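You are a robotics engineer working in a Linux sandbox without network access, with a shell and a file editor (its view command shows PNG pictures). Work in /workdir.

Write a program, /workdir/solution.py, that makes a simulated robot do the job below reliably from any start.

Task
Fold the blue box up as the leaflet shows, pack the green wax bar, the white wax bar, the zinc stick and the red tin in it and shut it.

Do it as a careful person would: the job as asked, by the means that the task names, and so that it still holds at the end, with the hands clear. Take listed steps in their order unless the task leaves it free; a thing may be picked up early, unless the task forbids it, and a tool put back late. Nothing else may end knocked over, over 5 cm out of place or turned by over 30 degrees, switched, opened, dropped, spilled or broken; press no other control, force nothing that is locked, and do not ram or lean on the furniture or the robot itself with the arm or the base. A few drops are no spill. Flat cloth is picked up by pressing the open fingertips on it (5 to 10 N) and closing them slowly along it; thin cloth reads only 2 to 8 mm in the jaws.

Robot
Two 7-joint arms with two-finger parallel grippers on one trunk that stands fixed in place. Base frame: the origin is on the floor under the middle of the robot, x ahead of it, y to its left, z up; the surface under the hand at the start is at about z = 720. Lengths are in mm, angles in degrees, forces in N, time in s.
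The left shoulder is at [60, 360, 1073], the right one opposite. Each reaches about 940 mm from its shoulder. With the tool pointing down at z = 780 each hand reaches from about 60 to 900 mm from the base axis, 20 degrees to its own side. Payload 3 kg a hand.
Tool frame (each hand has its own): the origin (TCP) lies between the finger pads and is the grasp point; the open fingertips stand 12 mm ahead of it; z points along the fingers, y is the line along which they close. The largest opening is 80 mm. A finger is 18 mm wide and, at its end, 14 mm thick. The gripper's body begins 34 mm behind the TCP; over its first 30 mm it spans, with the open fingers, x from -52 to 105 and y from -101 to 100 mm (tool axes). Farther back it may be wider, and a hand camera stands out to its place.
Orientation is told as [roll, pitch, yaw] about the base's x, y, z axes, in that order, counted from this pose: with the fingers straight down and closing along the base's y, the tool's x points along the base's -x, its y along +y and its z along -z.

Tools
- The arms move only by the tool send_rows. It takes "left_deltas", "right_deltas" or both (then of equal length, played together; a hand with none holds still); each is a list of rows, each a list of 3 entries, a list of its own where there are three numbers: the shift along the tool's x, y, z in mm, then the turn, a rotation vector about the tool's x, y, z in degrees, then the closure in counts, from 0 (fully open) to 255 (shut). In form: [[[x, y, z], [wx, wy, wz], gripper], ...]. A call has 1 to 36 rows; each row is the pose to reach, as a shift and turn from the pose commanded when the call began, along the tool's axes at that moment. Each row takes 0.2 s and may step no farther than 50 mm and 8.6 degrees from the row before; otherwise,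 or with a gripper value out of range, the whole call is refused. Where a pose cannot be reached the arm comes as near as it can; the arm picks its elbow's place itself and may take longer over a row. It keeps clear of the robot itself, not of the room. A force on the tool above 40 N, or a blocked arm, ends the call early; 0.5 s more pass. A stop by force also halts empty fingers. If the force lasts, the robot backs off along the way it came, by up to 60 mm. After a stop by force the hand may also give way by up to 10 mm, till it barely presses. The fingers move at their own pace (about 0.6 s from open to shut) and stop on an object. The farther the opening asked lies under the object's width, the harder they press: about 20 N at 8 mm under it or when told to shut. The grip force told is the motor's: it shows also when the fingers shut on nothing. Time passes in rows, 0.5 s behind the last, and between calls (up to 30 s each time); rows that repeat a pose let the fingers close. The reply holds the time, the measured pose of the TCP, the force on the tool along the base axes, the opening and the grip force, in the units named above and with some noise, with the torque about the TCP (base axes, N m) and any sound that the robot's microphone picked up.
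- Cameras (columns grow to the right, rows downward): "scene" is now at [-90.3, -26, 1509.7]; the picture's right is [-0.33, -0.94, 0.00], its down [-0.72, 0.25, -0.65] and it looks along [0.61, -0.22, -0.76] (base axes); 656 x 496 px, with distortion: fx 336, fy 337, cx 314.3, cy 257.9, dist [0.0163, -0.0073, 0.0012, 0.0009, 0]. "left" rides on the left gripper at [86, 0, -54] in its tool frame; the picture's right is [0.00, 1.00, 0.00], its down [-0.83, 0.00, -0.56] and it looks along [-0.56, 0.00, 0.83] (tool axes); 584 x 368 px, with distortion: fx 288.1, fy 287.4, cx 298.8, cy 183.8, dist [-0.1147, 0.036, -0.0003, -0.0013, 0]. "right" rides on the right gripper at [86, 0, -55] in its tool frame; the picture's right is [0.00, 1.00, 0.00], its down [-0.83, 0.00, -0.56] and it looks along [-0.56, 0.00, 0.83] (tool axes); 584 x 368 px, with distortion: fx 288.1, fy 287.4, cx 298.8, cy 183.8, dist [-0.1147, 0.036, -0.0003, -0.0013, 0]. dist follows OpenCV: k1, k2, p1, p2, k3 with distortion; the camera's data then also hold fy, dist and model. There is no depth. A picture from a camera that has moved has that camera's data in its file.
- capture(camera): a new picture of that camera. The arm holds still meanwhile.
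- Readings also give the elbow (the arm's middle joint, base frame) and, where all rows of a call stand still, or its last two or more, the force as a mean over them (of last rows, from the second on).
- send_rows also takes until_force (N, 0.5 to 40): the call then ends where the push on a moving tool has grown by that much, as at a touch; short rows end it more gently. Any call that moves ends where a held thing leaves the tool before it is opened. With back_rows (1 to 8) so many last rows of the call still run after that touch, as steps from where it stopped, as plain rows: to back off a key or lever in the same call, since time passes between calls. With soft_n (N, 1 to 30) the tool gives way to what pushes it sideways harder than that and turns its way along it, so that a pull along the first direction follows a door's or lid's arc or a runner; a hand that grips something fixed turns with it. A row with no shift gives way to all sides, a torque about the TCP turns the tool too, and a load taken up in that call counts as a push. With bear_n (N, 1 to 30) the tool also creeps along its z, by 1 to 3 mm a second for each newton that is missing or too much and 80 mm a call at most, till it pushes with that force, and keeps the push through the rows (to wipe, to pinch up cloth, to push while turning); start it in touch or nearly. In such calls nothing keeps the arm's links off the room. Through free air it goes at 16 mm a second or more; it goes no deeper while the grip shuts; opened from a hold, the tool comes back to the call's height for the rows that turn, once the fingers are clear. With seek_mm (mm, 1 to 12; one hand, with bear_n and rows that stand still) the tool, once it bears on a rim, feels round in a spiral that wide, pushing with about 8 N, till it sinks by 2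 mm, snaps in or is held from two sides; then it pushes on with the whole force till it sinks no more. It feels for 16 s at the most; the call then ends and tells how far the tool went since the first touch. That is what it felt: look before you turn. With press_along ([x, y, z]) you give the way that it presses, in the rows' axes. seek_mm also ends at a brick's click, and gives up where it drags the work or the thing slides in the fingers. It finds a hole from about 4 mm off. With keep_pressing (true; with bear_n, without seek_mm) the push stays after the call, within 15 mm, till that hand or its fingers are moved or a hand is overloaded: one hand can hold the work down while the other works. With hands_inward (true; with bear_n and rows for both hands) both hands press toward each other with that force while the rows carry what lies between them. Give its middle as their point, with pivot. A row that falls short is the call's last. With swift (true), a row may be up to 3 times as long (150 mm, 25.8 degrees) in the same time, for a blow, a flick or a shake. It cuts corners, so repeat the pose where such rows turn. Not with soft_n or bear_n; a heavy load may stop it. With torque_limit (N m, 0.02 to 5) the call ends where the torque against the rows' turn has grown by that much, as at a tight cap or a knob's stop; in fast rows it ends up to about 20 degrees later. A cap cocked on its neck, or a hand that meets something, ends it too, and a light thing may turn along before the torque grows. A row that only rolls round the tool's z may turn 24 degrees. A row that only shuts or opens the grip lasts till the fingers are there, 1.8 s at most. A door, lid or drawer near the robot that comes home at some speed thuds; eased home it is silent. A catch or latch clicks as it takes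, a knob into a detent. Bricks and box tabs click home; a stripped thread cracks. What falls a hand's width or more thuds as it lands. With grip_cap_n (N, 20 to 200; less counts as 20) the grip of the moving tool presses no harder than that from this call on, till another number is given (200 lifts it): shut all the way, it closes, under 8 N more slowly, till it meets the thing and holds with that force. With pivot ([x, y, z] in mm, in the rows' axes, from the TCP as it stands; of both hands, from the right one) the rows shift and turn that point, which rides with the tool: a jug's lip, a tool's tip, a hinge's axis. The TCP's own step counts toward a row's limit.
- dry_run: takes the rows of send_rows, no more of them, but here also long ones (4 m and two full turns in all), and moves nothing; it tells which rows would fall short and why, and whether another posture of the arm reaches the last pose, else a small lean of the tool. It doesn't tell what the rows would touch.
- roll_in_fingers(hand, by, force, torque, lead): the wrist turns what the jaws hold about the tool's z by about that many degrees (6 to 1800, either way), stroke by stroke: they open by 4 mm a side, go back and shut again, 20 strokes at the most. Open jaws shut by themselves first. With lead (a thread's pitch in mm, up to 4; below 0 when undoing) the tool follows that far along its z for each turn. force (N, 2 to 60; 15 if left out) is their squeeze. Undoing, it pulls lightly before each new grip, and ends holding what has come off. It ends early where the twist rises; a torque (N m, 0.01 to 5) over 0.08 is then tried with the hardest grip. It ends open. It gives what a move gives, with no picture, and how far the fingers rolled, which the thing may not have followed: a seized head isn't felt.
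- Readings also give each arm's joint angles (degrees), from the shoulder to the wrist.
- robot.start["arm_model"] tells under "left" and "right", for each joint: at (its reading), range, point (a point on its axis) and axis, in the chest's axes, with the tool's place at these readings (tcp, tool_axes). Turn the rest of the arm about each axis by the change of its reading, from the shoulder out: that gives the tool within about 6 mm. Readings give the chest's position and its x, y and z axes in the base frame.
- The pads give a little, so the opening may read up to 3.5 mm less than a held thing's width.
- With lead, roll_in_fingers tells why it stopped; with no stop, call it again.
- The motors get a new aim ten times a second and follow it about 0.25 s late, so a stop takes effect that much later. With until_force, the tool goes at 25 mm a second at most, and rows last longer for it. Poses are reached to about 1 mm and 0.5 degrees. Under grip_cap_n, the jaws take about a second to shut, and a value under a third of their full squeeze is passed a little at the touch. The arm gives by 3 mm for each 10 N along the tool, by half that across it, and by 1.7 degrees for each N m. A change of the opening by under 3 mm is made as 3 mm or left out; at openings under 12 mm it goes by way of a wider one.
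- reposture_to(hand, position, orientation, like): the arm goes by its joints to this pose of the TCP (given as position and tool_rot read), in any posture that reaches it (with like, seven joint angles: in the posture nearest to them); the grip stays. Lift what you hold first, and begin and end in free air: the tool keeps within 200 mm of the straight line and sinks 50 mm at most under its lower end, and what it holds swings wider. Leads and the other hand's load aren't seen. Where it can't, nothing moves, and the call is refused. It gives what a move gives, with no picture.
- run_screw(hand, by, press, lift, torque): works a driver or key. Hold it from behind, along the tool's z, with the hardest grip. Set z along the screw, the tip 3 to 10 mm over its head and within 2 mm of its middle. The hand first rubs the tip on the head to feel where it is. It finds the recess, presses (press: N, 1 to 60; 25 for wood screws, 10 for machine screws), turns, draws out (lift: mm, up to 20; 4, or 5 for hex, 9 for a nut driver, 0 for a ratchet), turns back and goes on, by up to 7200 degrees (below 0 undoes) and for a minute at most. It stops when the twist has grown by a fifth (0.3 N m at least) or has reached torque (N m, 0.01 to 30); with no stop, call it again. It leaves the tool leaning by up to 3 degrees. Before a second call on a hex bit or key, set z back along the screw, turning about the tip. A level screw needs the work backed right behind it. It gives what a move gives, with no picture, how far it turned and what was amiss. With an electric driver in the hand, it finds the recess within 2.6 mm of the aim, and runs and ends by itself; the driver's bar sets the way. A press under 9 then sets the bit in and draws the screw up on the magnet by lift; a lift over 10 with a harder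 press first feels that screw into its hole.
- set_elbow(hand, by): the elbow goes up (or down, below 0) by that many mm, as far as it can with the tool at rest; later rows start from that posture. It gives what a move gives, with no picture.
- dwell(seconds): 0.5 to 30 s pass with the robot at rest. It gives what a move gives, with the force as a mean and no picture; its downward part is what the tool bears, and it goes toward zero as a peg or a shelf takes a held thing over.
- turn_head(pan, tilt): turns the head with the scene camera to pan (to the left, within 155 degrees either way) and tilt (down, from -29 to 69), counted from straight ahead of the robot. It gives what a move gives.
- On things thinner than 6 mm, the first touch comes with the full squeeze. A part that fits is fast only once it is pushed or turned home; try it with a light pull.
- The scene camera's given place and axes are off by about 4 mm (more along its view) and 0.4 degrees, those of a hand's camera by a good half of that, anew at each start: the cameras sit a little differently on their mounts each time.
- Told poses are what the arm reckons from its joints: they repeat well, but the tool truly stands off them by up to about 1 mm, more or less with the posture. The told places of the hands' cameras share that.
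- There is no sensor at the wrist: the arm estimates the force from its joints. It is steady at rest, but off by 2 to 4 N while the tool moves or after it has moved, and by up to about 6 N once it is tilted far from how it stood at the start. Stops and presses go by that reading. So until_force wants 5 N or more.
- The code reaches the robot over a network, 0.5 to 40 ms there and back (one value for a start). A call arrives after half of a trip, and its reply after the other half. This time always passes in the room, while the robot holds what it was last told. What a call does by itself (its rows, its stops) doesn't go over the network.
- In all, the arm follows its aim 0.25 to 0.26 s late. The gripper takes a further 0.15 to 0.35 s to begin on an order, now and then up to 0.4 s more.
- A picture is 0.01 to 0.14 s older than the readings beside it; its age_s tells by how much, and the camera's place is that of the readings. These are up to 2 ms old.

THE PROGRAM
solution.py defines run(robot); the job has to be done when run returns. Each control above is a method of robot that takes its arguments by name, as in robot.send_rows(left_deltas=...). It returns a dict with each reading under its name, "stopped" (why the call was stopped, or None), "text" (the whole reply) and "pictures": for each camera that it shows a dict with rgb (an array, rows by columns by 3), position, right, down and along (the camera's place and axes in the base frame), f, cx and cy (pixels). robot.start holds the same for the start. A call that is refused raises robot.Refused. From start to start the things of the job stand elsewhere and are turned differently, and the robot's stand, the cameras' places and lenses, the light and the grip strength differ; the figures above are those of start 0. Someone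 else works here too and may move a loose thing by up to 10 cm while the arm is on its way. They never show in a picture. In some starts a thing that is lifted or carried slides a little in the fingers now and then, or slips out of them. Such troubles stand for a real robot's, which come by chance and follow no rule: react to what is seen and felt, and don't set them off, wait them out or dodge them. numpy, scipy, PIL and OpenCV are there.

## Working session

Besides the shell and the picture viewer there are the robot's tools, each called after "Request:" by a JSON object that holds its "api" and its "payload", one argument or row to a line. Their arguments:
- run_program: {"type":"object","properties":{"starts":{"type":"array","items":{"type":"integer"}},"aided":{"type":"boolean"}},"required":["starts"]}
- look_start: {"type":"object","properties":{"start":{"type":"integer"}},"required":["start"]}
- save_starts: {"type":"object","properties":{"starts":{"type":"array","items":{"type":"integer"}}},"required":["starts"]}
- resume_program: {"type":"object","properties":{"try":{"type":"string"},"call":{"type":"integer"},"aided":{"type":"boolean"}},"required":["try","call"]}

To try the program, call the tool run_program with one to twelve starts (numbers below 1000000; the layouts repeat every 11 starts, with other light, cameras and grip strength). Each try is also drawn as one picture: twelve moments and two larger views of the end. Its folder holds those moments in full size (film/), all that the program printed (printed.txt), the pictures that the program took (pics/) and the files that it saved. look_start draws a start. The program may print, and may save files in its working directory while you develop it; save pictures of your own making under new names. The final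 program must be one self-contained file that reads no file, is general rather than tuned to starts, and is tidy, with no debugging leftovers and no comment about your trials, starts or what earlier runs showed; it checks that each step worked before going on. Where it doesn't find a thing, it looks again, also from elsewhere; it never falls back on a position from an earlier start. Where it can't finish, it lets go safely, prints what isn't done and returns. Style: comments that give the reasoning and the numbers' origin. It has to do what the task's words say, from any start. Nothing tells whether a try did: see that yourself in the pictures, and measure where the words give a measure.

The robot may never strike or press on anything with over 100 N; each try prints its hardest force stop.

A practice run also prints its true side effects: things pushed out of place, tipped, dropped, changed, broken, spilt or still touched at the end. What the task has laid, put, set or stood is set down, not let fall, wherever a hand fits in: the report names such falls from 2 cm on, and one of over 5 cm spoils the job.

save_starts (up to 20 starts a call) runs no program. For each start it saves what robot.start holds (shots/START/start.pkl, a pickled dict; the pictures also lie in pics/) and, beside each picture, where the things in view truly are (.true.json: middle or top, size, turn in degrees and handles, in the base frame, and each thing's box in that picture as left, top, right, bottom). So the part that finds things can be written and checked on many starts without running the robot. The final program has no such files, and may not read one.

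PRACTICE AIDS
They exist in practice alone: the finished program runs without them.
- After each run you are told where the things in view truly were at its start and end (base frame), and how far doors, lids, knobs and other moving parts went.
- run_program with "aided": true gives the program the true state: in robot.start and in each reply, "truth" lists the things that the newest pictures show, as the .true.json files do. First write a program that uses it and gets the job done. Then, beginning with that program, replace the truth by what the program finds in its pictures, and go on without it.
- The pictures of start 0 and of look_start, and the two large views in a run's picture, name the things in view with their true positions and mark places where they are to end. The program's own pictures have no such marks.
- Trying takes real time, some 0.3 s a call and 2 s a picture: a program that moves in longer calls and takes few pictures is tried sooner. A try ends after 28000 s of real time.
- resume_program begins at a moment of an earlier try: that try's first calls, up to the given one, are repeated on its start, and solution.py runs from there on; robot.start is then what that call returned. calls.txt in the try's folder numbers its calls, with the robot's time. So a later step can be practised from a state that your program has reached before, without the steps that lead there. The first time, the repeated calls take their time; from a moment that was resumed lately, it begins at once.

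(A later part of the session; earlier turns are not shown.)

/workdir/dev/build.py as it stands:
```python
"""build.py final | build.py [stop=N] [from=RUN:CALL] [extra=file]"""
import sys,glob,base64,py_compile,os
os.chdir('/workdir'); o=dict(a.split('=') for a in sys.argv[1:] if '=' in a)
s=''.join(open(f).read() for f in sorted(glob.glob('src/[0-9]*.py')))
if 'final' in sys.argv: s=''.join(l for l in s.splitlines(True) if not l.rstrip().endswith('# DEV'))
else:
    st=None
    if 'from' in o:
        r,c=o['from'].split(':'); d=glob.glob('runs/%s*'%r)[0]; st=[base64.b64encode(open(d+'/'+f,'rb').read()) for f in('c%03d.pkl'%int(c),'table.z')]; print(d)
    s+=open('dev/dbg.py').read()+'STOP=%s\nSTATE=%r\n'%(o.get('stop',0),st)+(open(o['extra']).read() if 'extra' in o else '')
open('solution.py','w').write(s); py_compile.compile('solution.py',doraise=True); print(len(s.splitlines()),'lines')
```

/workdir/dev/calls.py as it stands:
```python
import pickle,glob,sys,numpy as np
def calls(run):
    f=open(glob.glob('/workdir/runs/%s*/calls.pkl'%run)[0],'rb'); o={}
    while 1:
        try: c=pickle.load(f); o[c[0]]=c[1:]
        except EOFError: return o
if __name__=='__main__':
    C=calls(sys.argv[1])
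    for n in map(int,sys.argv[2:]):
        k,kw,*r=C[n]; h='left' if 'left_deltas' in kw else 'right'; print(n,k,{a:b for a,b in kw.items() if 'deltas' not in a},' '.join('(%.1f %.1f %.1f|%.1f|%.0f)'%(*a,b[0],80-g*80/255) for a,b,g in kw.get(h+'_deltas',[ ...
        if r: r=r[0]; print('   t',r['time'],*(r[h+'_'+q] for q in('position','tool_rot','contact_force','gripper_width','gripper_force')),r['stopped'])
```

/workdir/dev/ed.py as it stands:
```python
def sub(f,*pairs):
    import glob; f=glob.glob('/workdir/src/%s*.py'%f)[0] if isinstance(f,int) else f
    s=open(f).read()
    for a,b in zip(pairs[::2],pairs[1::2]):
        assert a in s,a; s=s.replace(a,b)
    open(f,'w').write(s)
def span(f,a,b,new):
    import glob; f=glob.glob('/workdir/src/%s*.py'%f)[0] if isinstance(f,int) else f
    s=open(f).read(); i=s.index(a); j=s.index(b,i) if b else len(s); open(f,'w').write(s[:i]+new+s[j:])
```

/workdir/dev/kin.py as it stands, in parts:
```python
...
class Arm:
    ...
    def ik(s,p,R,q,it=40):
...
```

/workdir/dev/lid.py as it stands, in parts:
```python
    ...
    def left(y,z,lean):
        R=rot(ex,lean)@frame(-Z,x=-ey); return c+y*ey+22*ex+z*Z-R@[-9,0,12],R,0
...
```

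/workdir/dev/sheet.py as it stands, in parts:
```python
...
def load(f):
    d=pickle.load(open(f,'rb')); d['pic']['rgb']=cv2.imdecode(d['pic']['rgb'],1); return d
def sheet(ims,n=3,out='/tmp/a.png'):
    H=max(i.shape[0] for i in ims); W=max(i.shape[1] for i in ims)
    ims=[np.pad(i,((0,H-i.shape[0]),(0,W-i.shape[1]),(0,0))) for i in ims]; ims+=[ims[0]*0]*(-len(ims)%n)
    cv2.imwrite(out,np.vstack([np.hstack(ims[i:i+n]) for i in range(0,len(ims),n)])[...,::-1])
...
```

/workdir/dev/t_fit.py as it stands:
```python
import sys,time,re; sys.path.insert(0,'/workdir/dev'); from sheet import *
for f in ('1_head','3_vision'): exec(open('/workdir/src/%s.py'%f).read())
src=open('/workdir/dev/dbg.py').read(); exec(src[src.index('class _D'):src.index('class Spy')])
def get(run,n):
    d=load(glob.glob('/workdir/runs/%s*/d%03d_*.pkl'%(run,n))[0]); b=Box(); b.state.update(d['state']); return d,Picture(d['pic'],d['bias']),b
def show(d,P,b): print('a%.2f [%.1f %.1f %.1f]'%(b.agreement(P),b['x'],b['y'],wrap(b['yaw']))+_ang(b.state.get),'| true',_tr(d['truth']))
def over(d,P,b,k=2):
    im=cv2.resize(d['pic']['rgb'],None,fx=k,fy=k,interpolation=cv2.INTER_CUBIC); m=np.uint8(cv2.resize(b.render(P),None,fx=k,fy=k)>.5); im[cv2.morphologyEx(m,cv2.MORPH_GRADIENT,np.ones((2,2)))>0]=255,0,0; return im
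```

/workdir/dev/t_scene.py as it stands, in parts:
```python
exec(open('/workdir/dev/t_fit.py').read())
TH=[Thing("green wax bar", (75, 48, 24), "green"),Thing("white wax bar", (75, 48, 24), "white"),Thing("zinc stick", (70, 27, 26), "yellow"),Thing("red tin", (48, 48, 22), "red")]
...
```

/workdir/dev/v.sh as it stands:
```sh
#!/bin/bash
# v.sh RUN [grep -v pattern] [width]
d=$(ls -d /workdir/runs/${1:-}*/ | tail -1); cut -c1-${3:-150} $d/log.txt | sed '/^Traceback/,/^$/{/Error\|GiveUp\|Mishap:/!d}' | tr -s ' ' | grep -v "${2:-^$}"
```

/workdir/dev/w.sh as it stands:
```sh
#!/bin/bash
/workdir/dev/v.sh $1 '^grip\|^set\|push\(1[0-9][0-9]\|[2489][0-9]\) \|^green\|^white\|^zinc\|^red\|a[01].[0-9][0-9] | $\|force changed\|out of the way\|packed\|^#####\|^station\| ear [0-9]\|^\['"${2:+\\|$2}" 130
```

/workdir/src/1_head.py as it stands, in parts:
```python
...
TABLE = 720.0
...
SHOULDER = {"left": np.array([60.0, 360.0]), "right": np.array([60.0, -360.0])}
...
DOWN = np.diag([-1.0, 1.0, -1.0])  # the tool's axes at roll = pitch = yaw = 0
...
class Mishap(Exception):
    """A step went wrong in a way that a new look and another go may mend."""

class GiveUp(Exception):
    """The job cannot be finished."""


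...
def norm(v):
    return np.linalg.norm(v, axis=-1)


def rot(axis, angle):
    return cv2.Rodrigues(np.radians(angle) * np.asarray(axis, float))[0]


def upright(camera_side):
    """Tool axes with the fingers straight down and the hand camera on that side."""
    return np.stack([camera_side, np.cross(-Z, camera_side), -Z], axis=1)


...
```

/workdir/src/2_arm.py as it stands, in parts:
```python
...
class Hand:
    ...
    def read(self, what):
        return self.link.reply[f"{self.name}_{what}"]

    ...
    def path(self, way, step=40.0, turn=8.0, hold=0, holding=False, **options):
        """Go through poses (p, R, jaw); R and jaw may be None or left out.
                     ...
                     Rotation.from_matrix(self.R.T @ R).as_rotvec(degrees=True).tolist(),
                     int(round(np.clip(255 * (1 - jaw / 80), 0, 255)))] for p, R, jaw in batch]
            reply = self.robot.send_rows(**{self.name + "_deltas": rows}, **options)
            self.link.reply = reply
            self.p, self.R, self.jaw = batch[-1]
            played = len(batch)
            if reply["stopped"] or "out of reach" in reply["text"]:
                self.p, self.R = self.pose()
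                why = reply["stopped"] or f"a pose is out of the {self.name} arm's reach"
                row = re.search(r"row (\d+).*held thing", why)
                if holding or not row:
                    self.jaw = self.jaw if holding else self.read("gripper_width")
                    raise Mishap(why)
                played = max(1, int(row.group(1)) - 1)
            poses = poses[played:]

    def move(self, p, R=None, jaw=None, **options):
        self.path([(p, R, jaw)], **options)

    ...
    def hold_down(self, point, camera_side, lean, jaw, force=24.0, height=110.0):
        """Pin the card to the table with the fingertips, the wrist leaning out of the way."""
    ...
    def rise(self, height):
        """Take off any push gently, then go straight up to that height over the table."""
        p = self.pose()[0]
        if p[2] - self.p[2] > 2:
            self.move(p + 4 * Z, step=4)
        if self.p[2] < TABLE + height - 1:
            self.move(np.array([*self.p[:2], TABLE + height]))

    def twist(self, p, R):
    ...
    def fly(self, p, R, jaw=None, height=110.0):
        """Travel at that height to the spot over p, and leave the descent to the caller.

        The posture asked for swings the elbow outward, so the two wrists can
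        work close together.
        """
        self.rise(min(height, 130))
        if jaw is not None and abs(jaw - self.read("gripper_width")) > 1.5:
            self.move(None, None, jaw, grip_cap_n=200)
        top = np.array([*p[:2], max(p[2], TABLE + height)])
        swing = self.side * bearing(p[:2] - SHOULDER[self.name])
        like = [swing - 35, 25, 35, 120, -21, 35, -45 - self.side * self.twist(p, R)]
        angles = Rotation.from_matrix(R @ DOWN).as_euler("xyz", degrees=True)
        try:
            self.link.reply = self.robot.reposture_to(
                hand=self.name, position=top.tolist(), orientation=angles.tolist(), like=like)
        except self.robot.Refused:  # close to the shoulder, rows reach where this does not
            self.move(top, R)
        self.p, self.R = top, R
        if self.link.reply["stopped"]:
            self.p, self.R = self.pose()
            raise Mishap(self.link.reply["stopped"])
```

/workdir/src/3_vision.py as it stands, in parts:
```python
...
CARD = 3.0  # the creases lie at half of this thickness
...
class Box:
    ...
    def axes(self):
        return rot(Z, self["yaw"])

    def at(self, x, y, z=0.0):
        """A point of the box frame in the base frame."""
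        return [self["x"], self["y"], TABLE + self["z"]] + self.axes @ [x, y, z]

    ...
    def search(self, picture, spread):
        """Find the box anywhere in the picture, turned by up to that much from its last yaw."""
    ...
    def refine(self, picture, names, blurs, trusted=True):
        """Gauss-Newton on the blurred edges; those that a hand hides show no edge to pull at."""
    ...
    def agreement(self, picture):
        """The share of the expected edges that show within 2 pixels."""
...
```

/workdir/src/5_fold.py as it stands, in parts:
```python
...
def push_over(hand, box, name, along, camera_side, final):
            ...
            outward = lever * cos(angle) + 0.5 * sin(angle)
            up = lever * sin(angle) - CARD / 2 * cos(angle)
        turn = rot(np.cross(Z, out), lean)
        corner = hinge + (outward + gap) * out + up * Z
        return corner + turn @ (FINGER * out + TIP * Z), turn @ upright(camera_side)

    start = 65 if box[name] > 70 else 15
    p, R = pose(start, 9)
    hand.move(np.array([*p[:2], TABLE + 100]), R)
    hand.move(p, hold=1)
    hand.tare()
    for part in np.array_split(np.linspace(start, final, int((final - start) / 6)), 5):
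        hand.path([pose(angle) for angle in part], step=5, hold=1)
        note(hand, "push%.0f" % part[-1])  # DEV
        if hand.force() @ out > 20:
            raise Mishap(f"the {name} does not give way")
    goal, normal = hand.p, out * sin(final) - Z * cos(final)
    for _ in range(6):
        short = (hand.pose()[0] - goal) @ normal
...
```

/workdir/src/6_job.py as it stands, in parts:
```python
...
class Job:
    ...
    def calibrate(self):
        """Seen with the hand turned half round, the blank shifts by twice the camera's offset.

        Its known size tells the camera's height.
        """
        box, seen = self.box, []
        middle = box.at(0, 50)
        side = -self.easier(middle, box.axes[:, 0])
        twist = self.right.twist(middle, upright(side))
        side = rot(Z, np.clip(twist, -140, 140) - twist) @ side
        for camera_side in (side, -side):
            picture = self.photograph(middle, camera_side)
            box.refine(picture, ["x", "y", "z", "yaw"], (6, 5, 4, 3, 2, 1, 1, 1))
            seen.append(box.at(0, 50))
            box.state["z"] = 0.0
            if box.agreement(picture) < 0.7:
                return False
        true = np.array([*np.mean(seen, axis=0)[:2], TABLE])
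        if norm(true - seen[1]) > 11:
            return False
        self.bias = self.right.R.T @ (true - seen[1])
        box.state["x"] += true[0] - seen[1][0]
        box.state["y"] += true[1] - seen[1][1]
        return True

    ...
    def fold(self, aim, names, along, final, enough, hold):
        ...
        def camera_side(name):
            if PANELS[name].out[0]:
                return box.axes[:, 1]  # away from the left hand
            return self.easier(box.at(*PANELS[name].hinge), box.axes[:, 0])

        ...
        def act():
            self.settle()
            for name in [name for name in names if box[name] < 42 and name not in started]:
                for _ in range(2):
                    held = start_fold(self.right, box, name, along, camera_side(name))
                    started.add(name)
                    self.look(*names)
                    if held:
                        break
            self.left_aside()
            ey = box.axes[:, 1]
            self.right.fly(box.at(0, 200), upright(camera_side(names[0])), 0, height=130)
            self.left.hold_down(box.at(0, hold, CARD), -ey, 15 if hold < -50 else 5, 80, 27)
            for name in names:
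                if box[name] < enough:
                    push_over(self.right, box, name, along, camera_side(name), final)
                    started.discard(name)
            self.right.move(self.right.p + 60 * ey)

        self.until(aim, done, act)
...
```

```bash
cd /workdir && cat > dev/jnt.py <<'E'
import sys; sys.path.insert(0,'/workdir/dev')
from calls import calls
import numpy as np
C=calls(sys.argv[1]); h=sys.argv[2]
for a in sys.argv[3:]:
  lo,hi=(a.split('-')*2)[:2]
  for n in range(int(lo),int(hi)+1):
    k,kw,r=C[n]
    if h+'_position' in r and (h+'_deltas' in kw or kw.get('hand')==h): print(n,k[:4],np.int32(r[h+'_joint angles']).tolist(),np.int32(r[h+'_position']).tolist(),np.int32(r[h+'_tool_rot']).tolist(),'t%.0f'%r['time'],np.int32(kw.get('like',[])).tolist() or '')
E
python3 dev/jnt.py 086 right 378-380 392-393 406-409 416-420 427-432; python3 - <<'E'
import sys; sys.path.insert(0,'/workdir/dev')
from calls import calls
import pickle
C=calls('086'); print([l for l in C[429][2]['text'].split('\n') if 'reach' in l])
s=pickle.load(open('/workdir/shots/0/start.pkl','rb')); print([j['range'] for j in s['arm_model']['right']['joints']] if 'joints' in s['arm_model']['right'] else s['arm_model']['right'])
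E
cat dev/kin.py
```

```text
378 send [0, 6, 3, 122, 1, 72, 3] [530, -325, 977] [0, 21, 0] t737 
379 repo [-10, 0, -1, 166, 4, 10, -105] [399, -436, 830] [-2, 0, 89] t740 [-47, 25, 35, 120, -21, 35, -101]
380 send [-16, 23, 6, 161, 13, -7, -113] [398, -436, 740] [-3, 0, 89] t742 
392 send [3, 20, -12, 153, 7, 19, -105] [403, -435, 749] [12, 0, 89] t771 
393 send [6, 5, -17, 156, -1, 30, -99] [402, -435, 819] [12, 0, 89] t772 
407 send [-15, 30, 7, 114, -7, 44, -92] [628, -436, 819] [9, 0, 89] t796 
408 send [-14, 41, 6, 111, -9, 36, -90] [628, -437, 735] [9, 0, 89] t797 
409 send [-14, 40, 6, 111, -9, 41, -90] [615, -436, 741] [12, 0, 89] t799 
416 send [-16, 35, 7, 122, -10, 25, -90] [602, -436, 751] [2, 0, 89] t817 
417 send [-18, 25, 9, 125, -8, 32, -91] [602, -437, 820] [2, 0, 89] t818 
418 send [-47, 1, 48, 170, 68, -1, -157] [351, -435, 820] [-8, 0, 89] t821 
419 send [60, 39, -49, 157, 118, 29, -189] [351, -434, 735] [-9, 0, 89] t825 
420 send [61, 39, -51, 157, 123, 30, -193] [364, -436, 741] [-12, 0, 89] t827 
428 send [-47, 33, 45, 150, 94, -23, -192] [376, -435, 751] [-2, 0, 89] t849 
429 send [-66, 34, 65, 148, 109, -32, -209] [375, -435, 806] [-2, 0, 89] t850 
430 send [-66, 33, 65, 149, 109, -32, -209] [375, -435, 809] [-3, 0, 89] t852 
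431 send [-66, 33, 65, 149, 109, -32, -209] [375, -435, 809] [-3, 0, 89] t853 
432 send [-66, 33, 66, 149, 109, -32, -209] [374, -435, 810] [-3, 0, 89] t854 
['right hand out of reach, approached as far as the arm can: row 2 (row 2: joint 6, 7 at its end (1 is at the shoulder); short by 13.0 mm and 0.0 degrees)']
{'at': [-29.96, -24.13, 2.03, 153.23, 1.09, 50.81, -28.83], 'range': [[-164.0, 164.0], [-99.0, 99.0], [-164.0, 164.0], [6.0, 174.0], [-164.0, 164.0], [-33.0, 179.0], [-209.0, 119.0]], 'point': [[60.0, -360.0, 0.0], [60.0, -360.0, 0.0], [-51.9, -295.5, 288.4], [14.7, -330.5, 322.1], [322.2, -497.7, 143.9], [322.2, -497.7, 143.9], [399.5, -540.1, 37.0]], 'axis': [[0.0, 0.0, 1.0], [0.4994, 0.8664, 0.0], [-0.3542, 0.2042, 0.9126], [0.4711, 0.882, -0.0145], [0.6801, -0.3736, -0.6308], [0.4816, 0.8764, 0.0002], [0.0013, -0.0005, -1.0]], 'slides': [False, False, False, False, False, False, False], 'tcp': [399.6, -540.2, -63.0], 'tool_axes': [[-1.0, -0.0007, -0.0013], [-0.0007, 1.0, -0.0005], [0.0013, -0.0005, -1.0]]}
import numpy as np, pickle
from scipy.spatial.transform import Rotation as Rot
_m=pickle.load(open('/workdir/shots/0/start.pkl','rb'))['arm_model']
CH=np.array([0,0,1073.])
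def _rod(a,t):
    K=np.array([[0,-a[2],a[1]],[a[2],0,-a[0]],[-a[1],a[0],0]]); return np.eye(3)+np.sin(t)*K+(1-np.cos(t))*K@K
class Arm:
    def __init__(s,h,m=None):
        m=(m or _m)[h]; s.at=np.array(m['at']); s.lo,s.hi=np.array(m['range']).T
        s.pt=np.array(m['point'])+CH; s.ax=np.array(m['axis']); s.ax/=np.linalg.norm(s.ax,axis=1)[:,None]
        s.tcp=np.array(m['tcp'])+CH; s.Rt=np.array(m['tool_axes']).T
    def fk(s,q):
        R=np.eye(3); t=np.zeros(3); P=[];A=[]
        for i in range(7):
            P.append(R@s.pt[i]+t); A.append(R@s.ax[i])
            r=_rod(s.ax[i],np.radians(q[i]-s.at[i])); t=t+R@(s.pt[i]-r@s.pt[i]); R=R@r
        return R@s.tcp+t,R@s.Rt,np.array(P),np.array(A)
    def ik(s,p,R,q,it=40):
        q=np.array(q,float)
        for _ in range(it):
            p0,R0,P,A=s.fk(q)
            e=np.r_[(p-p0)/300,Rot.from_matrix(R@R0.T).as_rotvec()]
            if np.linalg.norm(e)<1e-3: break
            J=np.vstack([np.cross(A,p0-P).T/300,A.T])
            for k in range(3):
                dq=np.degrees(J.T@np.linalg.solve(J@J.T+2e-3*np.eye(6),e))
                bad=((q<=s.lo)&(dq<0))|((q>=s.hi)&(dq>0))
                if not bad.any(): break
                J[:,bad]=0
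            q=np.clip(q+dq*min(1,15/max(np.abs(dq).max(),1e-9)),s.lo,s.hi)
        return q,np.linalg.norm(e[:3])*300,np.degrees(np.linalg.norm(e[3:]))
```

```bash
cd /workdir && python3 - <<'E'
import sys; sys.path.insert(0,'dev')
from kin import *
exec(open('src/1_head.py').read())
A=Arm('right')
for z in (735,750,790,820,850,890):
  for lean in (0,3,6,9,13):
    q=np.array([0,20,0,140,0,20,-100.]); out=[]
    for R in range(400,200,-5):
        Rm=rot(Y,-lean)@upright(-Y)
        q,e,a=A.ik(np.array([60+R,-360,z]),Rm,q)
        if q[3]>168 or q[5]<-29 or e>1: break
    print('z',z,'lean',lean,'Rmin',R+5,np.int32(q[[3,5]]),end=' | ')
  print()
E
```

```text
z 735 lean 0 Rmin 300 [168 -10] | z 735 lean 3 Rmin 305 [168 -15] | z 735 lean 6 Rmin 315 [168 -19] | z 735 lean 9 Rmin 320 [168 -24] | z 735 lean 13 Rmin 335 [167 -29] | 
z 750 lean 0 Rmin 310 [168  -6] | z 750 lean 3 Rmin 315 [168 -10] | z 750 lean 6 Rmin 325 [168 -15] | z 750 lean 9 Rmin 330 [168 -19] | z 750 lean 13 Rmin 335 [168 -26] | 
z 790 lean 0 Rmin 325 [168   3] | z 790 lean 3 Rmin 335 [168   0] | z 790 lean 6 Rmin 345 [168  -4] | z 790 lean 9 Rmin 350 [168  -9] | z 790 lean 13 Rmin 360 [168 -15] | 
z 820 lean 0 Rmin 335 [168  11] | z 820 lean 3 Rmin 345 [168   6] | z 820 lean 6 Rmin 350 [168   2] | z 820 lean 9 Rmin 360 [168  -1] | z 820 lean 13 Rmin 370 [168  -8] | 
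z 850 lean 0 Rmin 335 [168  18] | z 850 lean 3 Rmin 345 [168  13] | z 850 lean 6 Rmin 355 [168   9] | z 850 lean 9 Rmin 365 [168   5] | z 850 lean 13 Rmin 380 [168   0] | 
z 890 lean 0 Rmin 335 [168  27] | z 890 lean 3 Rmin 345 [168  23] | z 890 lean 6 Rmin 360 [168  19] | z 890 lean 9 Rmin 370 [168  14] | z 890 lean 13 Rmin 380 [168   8] | 
```

```bash
cd /workdir && python3 dev/jnt.py 085 right 160-173;  python3 dev/jnt.py 086 right 320-331; python3 dev/jnt.py 086 right 421-427
```

```text
160 send [-36, 35, 40, 120, -34, 41, -62] [616, -320, 819] [4, 0, 89] t313 
161 send [-39, 1, 29, 170, -83, 0, -16] [343, -315, 820] [-9, 0, 89] t315 
162 send [-40, 27, 30, 155, -127, 14, 24] [344, -316, 737] [-9, 0, 89] t317 
163 send [-43, 26, 33, 155, -131, 15, 28] [358, -316, 746] [-12, 0, 89] t319 
164 send [-32, 22, 22, 155, -99, 7, -1] [378, -316, 757] [-5, 0, 89] t320 
165 send [-32, 21, 24, 157, -69, 9, -29] [392, -316, 759] [0, 0, 89] t322 
166 send [-34, 22, 26, 155, -65, 10, -33] [405, -316, 758] [0, 0, 89] t324 
167 send [-32, 24, 25, 153, -66, 11, -32] [413, -316, 751] [0, 0, 89] t325 
168 send [-32, 25, 24, 152, -67, 11, -32] [415, -316, 749] [0, 0, 89] t327 
169 send [-32, 25, 24, 152, -67, 10, -31] [416, -317, 748] [0, 0, 89] t329 
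171 send [-25, 20, 15, 156, -95, 4, -4] [374, -316, 758] [-4, 0, 89] t339 
172 send [47, 20, -50, 146, -134, -22, 47] [373, -316, 820] [-4, 0, 89] t341 
173 send [34, 19, -48, 147, -133, -21, 35] [373, -376, 819] [-4, 0, 89] t342 
320 send [-26, 23, 24, 128, -15, 41, 8] [566, -373, 830] [0, 9, 0] t616 
321 repo [-43, -6, 47, 173, 26, 10, -21] [363, -380, 830] [0, -2, 0] t618 [-38, 25, 35, 120, -21, 35, -4]
322 send [-24, 22, 2, 156, -95, 0, 73] [363, -381, 748] [0, -2, 0] t620 
323 send [-30, 22, 12, 154, -67, 4, 47] [415, -384, 752] [0, -2, 0] t623 
324 send [-32, 22, 21, 152, -55, 9, 42] [439, -352, 760] [0, 0, 0] t625 
325 send [-28, 22, 21, 153, -56, 9, 47] [424, -326, 758] [0, 0, 0] t627 
327 send [-29, 22, 13, 154, -62, 5, 45] [422, -373, 756] [0, -2, 0] t637 
328 send [-41, 14, 28, 158, -45, 8, 31] [422, -373, 790] [0, -2, 0] t638 
329 send [-55, 7, 46, 162, -24, 11, 15] [422, -374, 820] [0, -2, 0] t638 
421 send [58, 35, -50, 155, 102, 26, -177] [379, -436, 751] [-5, 0, 89] t829 
422 send [-49, 39, 47, 141, 107, -29, -209] [392, -435, 752] [0, 0, 89] t832 
423 send [-51, 42, 49, 139, 106, -32, -209] [401, -435, 751] [0, 0, 89] t834 
424 send [-50, 44, 48, 137, 105, -32, -208] [409, -435, 743] [0, 0, 89] t836 
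425 send [-50, 44, 48, 137, 105, -32, -208] [409, -435, 743] [0, 0, 89] t838 
426 send [-49, 44, 48, 137, 105, -32, -208] [409, -435, 742] [0, 0, 89] t840 
```

```bash
cd /workdir && python3 - <<'E'
exec(open('dev/ed.py').read())
sub(1,'''class GiveUp(Exception):''','''class OutOfReach(Mishap):
    """The arm cannot get to a pose from the posture it is in."""


class GiveUp(Exception):''')
sub(2,'''                why = reply["stopped"] or f"a pose is out of the {self.name} arm's reach"
                row = re.search(r"row (\\d+).*held thing", why)
                if holding or not row:
                    self.jaw = self.jaw if holding else self.read("gripper_width")
                    raise Mishap(why)
''','''                why = reply["stopped"]
                row = re.search(r"row (\\d+).*held thing", why or "")
                if holding or not row:
                    self.jaw = self.jaw if holding else self.read("gripper_width")
                    raise Mishap(why) if why else OutOfReach(f"the {self.name} arm falls short")
''','''            self.move(np.array([*self.p[:2], TABLE + height]))
''','''            with suppress(OutOfReach):  # the next flight finds another posture
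                self.move(np.array([*self.p[:2], TABLE + height]))

    def cramped(self, p):
        """So near the shoulder the elbow is at its limit, unless the forearm rolls over."""
        return norm(p[:2] - SHOULDER[self.name]) < 335
''','''        angles = Rotation.from_matrix(R @ DOWN)''','''        if self.cramped(p):
            like = np.add(like, [10, 0, -10, 30, -70, -27, 75]).tolist()
        angles = Rotation.from_matrix(R @ DOWN)''')
sub(5,'''    hand.move(np.array([*p[:2], TABLE + 100]), R)
    hand.move(p, hold=1)
''','''    travel = hand.fly if hand.cramped(p) else hand.move
    travel(np.array([*p[:2], TABLE + 100]), R)
    hand.move(p, hold=1)
''')
sub(6,'''            ey = box.axes[:, 1]
            self.right.fly(box.at(0, 200), upright(camera_side(names[0])), 0, height=130)
            self.left.hold_down(box.at(0, hold, CARD), -ey, 15 if hold < -50 else 5, 80, 27)
''','''            waiting = box.at(0, 200), upright(camera_side(names[0])), 0, 130
            self.right.fly(*waiting)
            lean = 15 if hold < -50 else 5
            self.left.hold_down(box.at(0, hold, CARD), -box.axes[:, 1], lean, 80, 27)
''','''            self.right.move(self.right.p + 60 * ey)
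''','''            self.right.fly(*waiting)
''')
E
python3 dev/build.py from=085:286
```

```text
runs/085_start1
1643 lines
```

Request:
{"api": "resume_program", "payload": {
  "try": "085_start1",
  "call": 286,
  "aided": true
}}

```text
start 1: the program ran to its end; ended at 1181 s after 330 calls; force stops 0; side effects: none; picture: runs/087_start1/film.png
truly, at the start (base frame, mm): blue box middle [540.0, -422.0, 721.0], turned -114.0 degrees; green wax bar middle [469.0, -183.0, 732.0], turned 96.0 degrees; blue box inside top [541.0, -422.0, 723.0], turned -114.0 degrees; white wax bar middle [499.0, -59.0, 732.0], turned -29.0 degrees; zinc stick middle [477.0, -639.0, 733.0], turned 130.0 degrees; red tin middle [586.0, -694.0, 731.0], turned -2.0 degrees; blue box right front ear middle [412.0, -486.0, 721.0], turned to 0.0 degrees (shut 90.0, open 0.0); blue box right side middle [494.0, -523.0, 721.0], turned to 0.0 degrees (shut 90.0, open 0.0); blue box front wall middle [458.0, -386.0, 721.0], turned to -0.0 degrees (shut 90.0, open 0.0); blue box wall top middle [438.0, -376.0, 721.0], turned to -0.0 degrees (shut 90.0, open 0.0); blue box inner wall middle [417.0, -367.0, 721.0], turned to 0.0 degrees (shut 90.0, open 0.0); blue box right back ear middle [575.0, -559.0, 721.0], turned to 0.0 degrees (shut 90.0, open 0.0); blue box back wall middle [621.0, -458.0, 721.0], turned to -0.0 degrees (shut 90.0, open 0.0); blue box right lid wing middle [658.0, -586.0, 721.0], turned to 0.0 degrees (shut 90.0, open 0.0); blue box left front ear middle [503.0, -284.0, 721.0], turned to 0.0 degrees (shut 90.0, open 0.0); blue box left side middle [585.0, -320.0, 721.0], turned to 0.0 degrees (shut 90.0, open 0.0)
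truly, at the end (base frame, mm): green wax bar middle [552.0, -258.0, 735.0], turned 92.0 degrees; blue box inside top [496.0, -273.0, 723.0], turned -178.0 degrees; white wax bar middle [440.0, -263.0, 735.0], turned -88.0 degrees; zinc stick middle [498.0, -317.0, 736.0], turned -178.0 degrees; red tin middle [496.0, -261.0, 734.0], turned 41.0 degrees; blue box lid middle [496.0, -278.0, 760.0], turned to 93.9 degrees (shut 90.0, open 0.0); blue box back wall middle [498.0, -341.0, 741.0], turned to 86.8 degrees (shut 90.0, open 0.0); blue box left lid wing middle [582.0, -273.0, 745.0], turned to 93.1 degrees (shut 90.0, open 0.0); blue box left side middle [588.0, -268.0, 741.0], turned to 89.7 degrees (shut 90.0, open 0.0); blue box wall top middle [494.0, -205.0, 761.0], turned to 89.3 degrees (shut 90.0, open 0.0); blue box lid flap middle [494.0, -213.0, 744.0], turned to 85.4 degrees (shut 90.0, open 0.0); blue box inner wall middle [494.0, -209.0, 741.0], turned to 89.7 degrees (shut 90.0, open 0.0); blue box right lid wing middle [409.0, -278.0, 745.0], turned to 90.1 degrees (shut 90.0, open 0.0); blue box front wall middle [494.0, -201.0, 741.0], turned to 89.2 degrees (shut 90.0, open 0.0); blue box right side middle [404.0, -274.0, 741.0], turned to 89.5 degrees (shut 90.0, open 0.0); leaflet middle [766.0, -4.0, 853.0], turned -91.0 degrees
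truly, parts that move: blue box right front ear turns from 90 (shut) to 0 (open) degrees: 0 at the start, 0 to 0 on the way, 0 at the end; blue box right side turns from 90 (shut) to 0 (open) degrees: 0 at the start, 0 to 89.6 on the way, 89.5 at the end; blue box front wall turns from 90 (shut) to 0 (open) degrees: -0 at the start, -0 to 90.7 on the way, 89.2 at the end; blue box wall top turns from 90 (shut) to 0 (open) degrees: -0 at the start, -0 to 89.3 on the way, 89.3 at the end; blue box inner wall turns from 90 (shut) to 0 (open) degrees: 0 at the start, 0 to 99.3 on the way, 89.7 at the end; blue box right back ear turns from 90 (shut) to 0 (open) degrees: 0 at the start, -14.9 to 156.2 on the way, 89.2 at the end; blue box back wall turns from 90 (shut) to 0 (open) degrees: -0 at the start, -0.3 to 90.8 on the way, 86.8 at the end; blue box right lid wing turns from 90 (shut) to 0 (open) degrees: 0 at the start, 0 to 155 on the way, 90.1 at the end
The box is folded, packed and shut.
```

```bash
cd /workdir; dev/w.sh 087 'roll \| push\|shut[0-9]' | head -120
```

```text
look 288 a1.00 Sl91 Sr90 FEl88 FEr87 F86 T85 I96 BEl-21 BEr-17 | [494 -274 -180] Sl90 Sr90 F89 T79 I99 BEl-19 BEr-15
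== the front wall rolled over and locked t557
 wall top 297 l 0 -69 54 F -0 -0 23 w80 T89 I90
== the back ears folded in t580
 wall top 310 l -0 -69 56 F 3 -1 23 w80 
look 338 a0.97 BEl96 BEr96 | BEr92
look 340 a0.96 ERR[ 0.4 -2. 0.2] Wr-4 | 
== the wings folded t651
 bite 347 r -80 163 14 F -1 0 27 w72 [494 -274 180]
 lifted 1 351 r -73 163 24 F -4 1 24 w67 Wl40
look 359 a0.96 Wl12 | Wl20
 bite 366 r 78 163 13 F 2 -0 27 w74 [495 -273 -180]
 lifted 1 370 r 71 163 24 F 2 -0 26 w68 Wr43
look 378 a0.97 ERR[ 0.8 -2.3 0.2] Wr13 | 
 over -0.9 395 r -79 163 23 F -1 -0 3 w0 Wl158
 over -0.4 408 r 80 162 23 F 2 -3 4 w0 Wr155
look 418 a0.96 Wl96 Wr94 | Wl94
look 420 a0.96 fl4 | 
== the flap folded t821
 bite 426 r -1 228 14 F 4 1 27 w74 [495 -272 -179] Wr92
 lifted 1 430 r -1 222 24 F 1 6 24 w68 fl38
look 438 a0.97 fl26 | 
 over -0.1 455 r -1 246 32 F 2 6 3 w0 fl100
look 465 a0.94 fl56 | 
== the back wall raised t909
 wall top 474 l -0 -69 57 F 0 -1 23 w80 fl58
 raised 481 r 87 68 141 F 4 3 0 w3 B76 L6 Wr90
look 490 a0.97 B36 Wr91 | B36 L0
== the lid shut t1121
 tuck 606 l 21 -69 53 F 1 -6 0 w80 fl92
 171 607 r -23 41 48 F 0 4 -0 w80 B86 L86
 180 610 r -23 36 42 F 0 1 0 w80 BEl89 BEr89 L94 fl85
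look 616 a0.83 F90 B87 L88 Wr94 | 
```

```bash
cd /workdir && python3 dev/jnt.py 087 right 397-411; dev/v.sh 087 | sed -n '/pack the four/,/shut the lid/p'; python3 dev/build.py
```

```text
397 send [-48, 33, 39, 122, -35, 38, -74] [608, -438, 819] [2, 0, 90] t775 
398 send [-49, 32, 40, 122, -34, 39, -75] [608, -438, 830] [2, 0, 90] t776 
399 repo [5, 10, -33, 150, -139, -15, 24] [356, -439, 830] [-9, 0, 90] t779 [-39, 25, 25, 150, -91, 8, -30]
400 send [-48, 27, 17, 148, -136, 4, 12] [356, -438, 735] [-9, 0, 90] t780 
401 send [-55, 28, 24, 148, -142, 6, 17] [369, -439, 741] [-13, 0, 90] t782 
402 send [-23, 24, -6, 148, -109, -6, -9] [383, -438, 751] [-5, 0, 90] t784 
403 send [15, 36, -39, 137, -119, -25, 13] [397, -437, 753] [0, 0, 90] t786 
404 send [16, 38, -39, 135, -119, -26, 15] [407, -437, 751] [0, 0, 90] t788 
405 send [15, 39, -38, 133, -118, -27, 14] [414, -437, 744] [0, 0, 90] t789 
406 send [15, 39, -38, 133, -118, -26, 14] [415, -437, 744] [0, 0, 90] t791 
407 send [15, 39, -38, 133, -118, -26, 14] [415, -437, 743] [0, 0, 90] t793 
409 send [3, 29, -30, 144, -113, -16, 1] [382, -438, 751] [-2, 0, 90] t803 
410 send [27, 25, -52, 143, -129, -27, 20] [381, -439, 820] [-2, 0, 90] t804 
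411 send [35, 22, -60, 142, -136, -31, 27] [381, -439, 849] [-2, 0, 90] t804 
##### pack the four things call 490 t956
look 493 a0.96 | 
green 495 0.65 (-90 -299)
== the green wax bar packed t963
grip 46.8 19.0
set green wax bar short -0.6 46.8
look 509 a0.97 | 
green 511 0.63 (-42 -12)
look 513 a0.97 | 
white 515 0.59 (25 -338)
== the white wax bar packed t995
grip 46.8 18.2
 ! 523 row 11 (right): the force changed
set white wax bar short 0.1 46.8
look 529 a0.96 | 
white 531 0.59 (41 -10)
look 533 a0.96 | 
green 535 0.62 (-41 -12)
white 537 0.59 (41 -10)
== the wax bars pushed apart t1032
look 547 a0.96 | 
green 549 0.64 (-55 -12)
white 551 0.58 (56 -10)
look 553 a0.96 | 
zinc 555 0.67 (-67 -407)
== the zinc stick packed t1057
grip 68.2 18.7
 ! 562 row 11 (right): the force changed
set zinc stick short 0.3 68.2
look 568 a0.97 | 
zinc 570 0.65 (-0 44)
look 572 a0.97 | 
red t 574 0.34 (54 -211)
== the red tin packed t1089
grip 46.4 18.4
set red tin short 0.0 46.4
look 588 a0.96 | 
red t 590 0.38 (1 -11)
##### shut the lid call 590 t1116
1643 lines
```

Request:
{"api": "run_program", "payload": {
  "starts": [9],
  "aided": true
}}

```text
start 9: the program ran to its end; ended at 41 s after 24 calls; force stops 0; side effects: none; picture: runs/088_start9/film.png
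truly, at the start (base frame, mm): blue box middle [463.0, -449.0, 721.0], turned -60.0 degrees; green wax bar middle [517.0, -91.0, 732.0], turned -121.0 degrees; blue box inside top [464.0, -448.0, 723.0], turned -60.0 degrees; white wax bar middle [526.0, -208.0, 732.0], turned -75.0 degrees; zinc stick middle [601.0, -627.0, 733.0], turned 60.0 degrees; red tin middle [497.0, -765.0, 731.0], turned -70.0 degrees; blue box right front ear middle [441.0, -590.0, 721.0], turned to 0.0 degrees (shut 90.0, open 0.0); blue box right side middle [519.0, -545.0, 721.0], turned to 0.0 degrees (shut 90.0, open 0.0); blue box front wall middle [386.0, -493.0, 721.0], turned to -0.0 degrees (shut 90.0, open 0.0); blue box wall top middle [366.0, -505.0, 721.0], turned to -0.0 degrees (shut 90.0, open 0.0); blue box inner wall middle [347.0, -516.0, 721.0], turned to -0.0 degrees (shut 90.0, open 0.0); blue box right back ear middle [595.0, -501.0, 721.0], turned to 0.0 degrees (shut 90.0, open 0.0); blue box back wall middle [540.0, -404.0, 721.0], turned to -0.0 degrees (shut 90.0, open 0.0); blue box left front ear middle [329.0, -398.0, 721.0], turned to -0.0 degrees (shut 90.0, open 0.0); blue box left side middle [407.0, -353.0, 721.0], turned to 0.0 degrees (shut 90.0, open 0.0); blue box left back ear middle [484.0, -309.0, 721.0], turned to 0.0 degrees (shut 90.0, open 0.0)
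truly, at the end (base frame, mm): blue box middle [463.0, -449.0, 721.0], turned -60.0 degrees; green wax bar middle [517.0, -91.0, 732.0], turned -121.0 degrees; blue box inside top [464.0, -448.0, 723.0], turned -60.0 degrees; white wax bar middle [526.0, -208.0, 732.0], turned -75.0 degrees; zinc stick middle [601.0, -627.0, 733.0], turned 60.0 degrees; red tin middle [497.0, -765.0, 731.0], turned -70.0 degrees; blue box back wall middle [540.0, -404.0, 721.0], turned to -0.0 degrees (shut 90.0, open 0.0); blue box left back ear middle [484.0, -309.0, 721.0], turned to 0.0 degrees (shut 90.0, open 0.0); blue box left side middle [407.0, -353.0, 721.0], turned to 0.0 degrees (shut 90.0, open 0.0); blue box lid middle [612.0, -363.0, 721.0], turned to -0.0 degrees (shut 90.0, open 0.0); blue box front wall middle [386.0, -493.0, 721.0], turned to -0.0 degrees (shut 90.0, open 0.0); blue box left lid wing middle [563.0, -274.0, 721.0], turned to 0.0 degrees (shut 90.0, open 0.0); blue box right back ear middle [595.0, -501.0, 721.0], turned to 0.0 degrees (shut 90.0, open 0.0); blue box right side middle [519.0, -545.0, 721.0], turned to 0.0 degrees (shut 90.0, open 0.0); blue box left front ear middle [329.0, -398.0, 721.0], turned to -0.0 degrees (shut 90.0, open 0.0); blue box wall top middle [366.0, -505.0, 721.0], turned to -0.0 degrees (shut 90.0, open 0.0)
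truly, parts that move: blue box right front ear turns from 90 (shut) to 0 (open) degrees: 0 at the start, 0 to 0 on the way, 0 at the end; blue box right side turns from 90 (shut) to 0 (open) degrees: 0 at the start, 0 to 0 on the way, 0 at the end; blue box front wall turns from 90 (shut) to 0 (open) degrees: -0 at the start, -0 to -0 on the way, -0 at the end; blue box wall top turns from 90 (shut) to 0 (open) degrees: -0 at the start, -0 to -0 on the way, -0 at the end; blue box inner wall turns from 90 (shut) to 0 (open) degrees: -0 at the start, -0 to -0 on the way, -0 at the end; blue box right back ear turns from 90 (shut) to 0 (open) degrees: 0 at the start, 0 to 0 on the way, 0 at the end; blue box back wall turns from 90 (shut) to 0 (open) degrees: -0 at the start, -0 to -0 on the way, -0 at the end; blue box left front ear turns from 90 (shut) to 0 (open) degrees: -0 at the start, -0 to -0 on the way, -0 at the end
Stopped: the box does not look as it should. Not done: find the box and the things; raise the sides; fold the front ears in; roll the front wall over; fold the back ears in; fold the wings, the flap and the back wall; pack the four things; shut the lid.
```

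```bash
cd /workdir; dev/w.sh 088 'roll \| push\|shut[0-9]\|bite' | head -120
```

```text
== the hand camera checked t12
look 8 a0.63 ERR[ 4.2 1.1 -0.1] | [463 -449 -60]
== the hand camera checked t20
look 12 a0.62 ERR[ 4.9 1.3 -0.1] | 
== the hand camera checked t28
look 16 a0.60 ERR[ 4.1 0.8 -0.1] | 
look 18 a0.59 ERR[ 4.7 1.1 -0.1] | 
look 20 a0.62 ERR[ 4.6 1.1 -0.1] | 
look 24 a0.59 ERR[ 4.6 1. -0.1] | 
 raise GiveUp("the box does not look as it should")
<run_path>.GiveUp: the box does not look as it should
```

```bash
cd /workdir && ls runs/088*/d*; python3 - <<'E'
exec(open('dev/t_fit.py').read())
ims=[]
for n in (6,8):
    d,P,b=get('088',n); t=d['truth']['blue box']; b.state.update(x=t['centre'][0],y=t['centre'][1],yaw=t['yaw']); b.refine(P,["x", "y", "z", "yaw"], (6, 5, 4, 3, 2, 1, 1, 1)); print(b['z'],d['pic']['position'],d['pic']['f'],d['pic']['dist']); show(d,P,b); ims+=[over(d,P,b,1),np.repeat(np.uint8(255*P.blue)[...,None],3,2)]
sheet(ims,2)
E
```

```text
runs/088_start9/d004_scene.pkl
runs/088_start9/d006_hand.pkl
runs/088_start9/d008_hand.pkl
runs/088_start9/d010_hand.pkl
runs/088_start9/d012_hand.pkl
runs/088_start9/d014_hand.pkl
runs/088_start9/d016_hand.pkl
runs/088_start9/d018_hand.pkl
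runs/088_start9/d020_hand.pkl
runs/088_start9/d022_scene.pkl
runs/088_start9/d024_hand.pkl
5.9319001134685 [ 492.8 -407.7 1059.3] 288.1 [-0.1147  0.036  -0.0003 -0.0013  0.    ]
a0.87 [460.5 -448.6 -60.1] | true [463 -449 -60]
5.997353777544277 [ 515.  -442.9 1058.9] 288.1 [-0.1147  0.036  -0.0003 -0.0013  0.    ]
a0.91 [467.0 -446.9 -60.1] | true [463 -449 -60]
```

View /tmp/a.png

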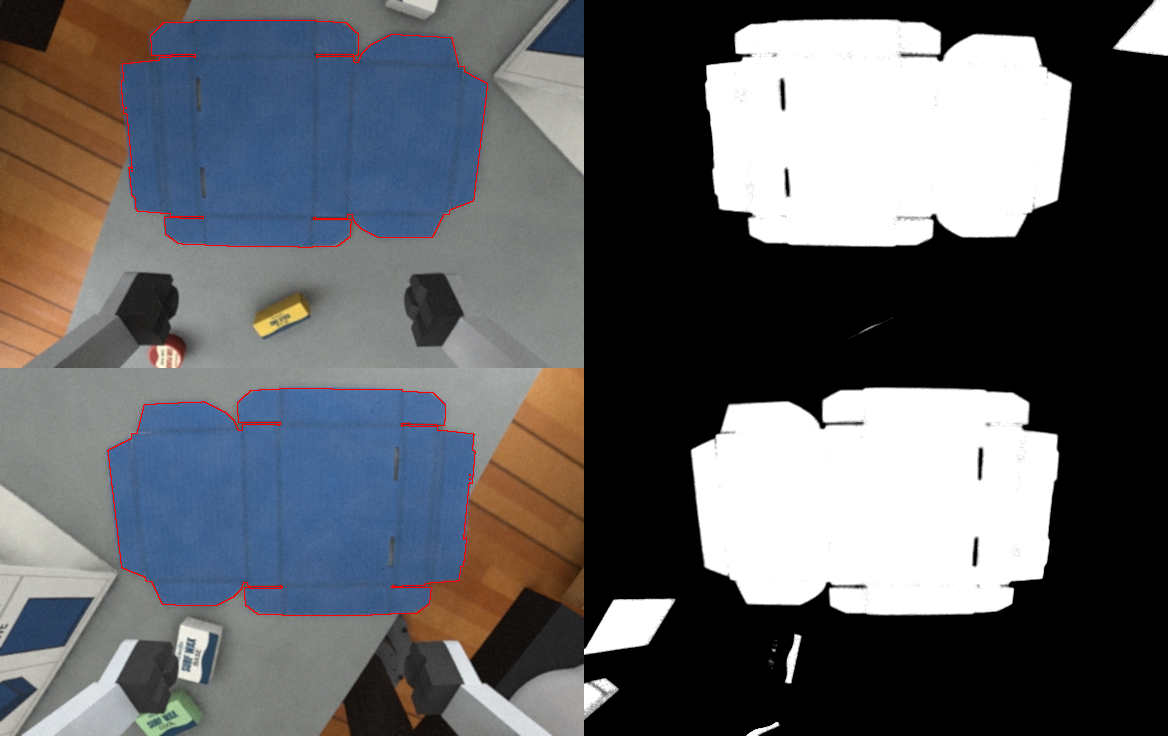

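```bash
cd /workdir && python3 - <<'E'
exec(open('dev/ed.py').read())
sub(6,'''            box.state["z"] = 0.0
            if box.agreement(picture) < 0.7:
                return False
''','''            agreement, box.state["z"] = box.agreement(picture), 0.0
            if agreement < 0.7:
                return False
''','if norm(true - seen[1]) > 11:','if norm(true - seen[1]) > 18:')
E
python3 dev/build.py; cat dev/t_plan.py
```

```text
1643 lines
import sys,time; sys.path.insert(0,'dev'); from sheet import *
for f in ('1_head','2_arm','3_vision','4_plan'): exec(open('src/%s.py'%f).read())
np.set_printoptions(suppress=True,precision=1)
from kin import Arm
mk=lambda:[Thing("green wax bar",(75,48,24),"green"),Thing("white wax bar",(75,48,24),"white"),Thing("zinc stick",(70,27,26),"yellow"),Thing("red tin",(48,48,22),"red")]
class Rb: start={}
for h,q,p in(('left',[-65.9,-26.3,-2.7,150.2,-1.5,56.2,-27.6],[200,720,1040]),('right',[-70.4,-13.5,-1.2,143.3,-0.3,50.1,-31.5],[200,-780,1010])):
    Rb.start.update({h+'_position':p,h+'_tool_rot':[0,0,0],h+'_gripper_width':80,h+'_elbow':Arm(h).fk(q)[2][3]})
ims=[]
for f in sorted(glob.glob('runs/067_*/d*_scene.pkl')):
    d=load(f); P=Picture(d['pic']); b=Box(); t0=time.time(); b.search(P,180); b.refine(P,['x','y','yaw'],(2,2,1,1)); th=mk(); s=''; T=Table(P,hidden_by_arms(P,Link(Rb)),b)
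    for t in th:
        ok=t.spot(P,(T.edge>0)&(T.room>0)); tr=d['truth'][t.name]; s+=' | %.2f'%t.score+(' %d %d'%(norm(t.place[:2]-tr['centre'][:2]),(t.yaw-tr['yaw']+90)%180-90) if ok else '')
        if not ok: t.place=np.array([*tr['centre'][:2],720.])
    T.set_apart(th); st=T.choose_station(); route=T.choose_route(np.array([b['x'],b['y'],b['yaw']]),st)
    im=np.uint8(np.clip(np.stack([P.sample(P.rgb[...,i],GRID) for i in range(3)],-1)*150,0,255)).copy()
    im[abs(T.edge)<4]=255,255,0; im[abs(T.room)<4]=255,0,0; im[T.clutter]//=2
    px=lambda p:np.int32((np.asarray(p)[...,:2]-CORNER)[...,::-1]/CELL)
    for r in route[[9,18]]: cv2.polylines(im,[cv2.convexHull(px(placed(BLANK,r)))],True,(0,255,255))
    for t in th:
        q=T.choose_parking(t,[o for o in th if o is not t],route); t.place=t.place if q is None else q; cv2.circle(im,px(t.place).tolist(),int(t.radius/3),(255,0,255))
    print(f[9:16],s,st,'%.1fs'%(time.time()-t0)); ims.append(im[20:300,40:560][::-1,::-1])
sheet(ims,3)
for f in sorted(glob.glob('runs/068_*/d00[5-8]*.pkl')):
    d=load(f); P=Picture(d['pic'],[0,0,-3.5]); s=''
    for t in mk():
        ok=t.spot(P,norm(GRID[...,:2]-P.eye[:2])<150); ok and t.measure(P); tr=d['truth'].get(t.name); s+=' | %.2f'%t.score+(' %s %.1f'%(t.place[:2]-tr['centre'][:2],(t.yaw-tr['yaw']+90)%180-90) if ok and tr else '')
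    print(f[16:],s)
```

Request:
{"api": "save_starts", "payload": {
  "starts": [100,101,102,103,104,105,106,107,108,109,110,111,112,113,114,115,116,117,118,119]
}}

```text
shots/100: start.pkl, pics/000_scene.true.json, pics/000_right.true.json, pics/000_left.true.json
shots/101: start.pkl, pics/000_scene.true.json, pics/000_right.true.json, pics/000_left.true.json
shots/102: start.pkl, pics/000_scene.true.json, pics/000_right.true.json, pics/000_left.true.json
shots/103: start.pkl, pics/000_scene.true.json, pics/000_right.true.json, pics/000_left.true.json
shots/104: start.pkl, pics/000_scene.true.json, pics/000_right.true.json, pics/000_left.true.json
shots/105: start.pkl, pics/000_scene.true.json, pics/000_right.true.json, pics/000_left.true.json
shots/106: start.pkl, pics/000_scene.true.json, pics/000_right.true.json, pics/000_left.true.json
shots/107: start.pkl, pics/000_scene.true.json, pics/000_right.true.json, pics/000_left.true.json
shots/108: start.pkl, pics/000_scene.true.json, pics/000_right.true.json, pics/000_left.true.json
shots/109: start.pkl, pics/000_scene.true.json, pics/000_right.true.json, pics/000_left.true.json
shots/110: start.pkl, pics/000_scene.true.json, pics/000_right.true.json, pics/000_left.true.json
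shots/111: start.pkl, pics/000_scene.true.json, pics/000_right.true.json, pics/000_left.true.json
shots/112: start.pkl, pics/000_scene.true.json, pics/000_right.true.json, pics/000_left.true.json
shots/113: start.pkl, pics/000_scene.true.json, pics/000_right.true.json, pics/000_left.true.json
shots/114: start.pkl, pics/000_scene.true.json, pics/000_right.true.json, pics/000_left.true.json
shots/115: start.pkl, pics/000_scene.true.json, pics/000_right.true.json, pics/000_left.true.json
shots/116: start.pkl, pics/000_scene.true.json, pics/000_right.true.json, pics/000_left.true.json
shots/117: start.pkl, pics/000_scene.true.json, pics/000_right.true.json, pics/000_left.true.json
shots/118: start.pkl, pics/000_scene.true.json, pics/000_right.true.json, pics/000_left.true.json
shots/119: start.pkl, pics/000_scene.true.json, pics/000_right.true.json, pics/000_left.true.json
```

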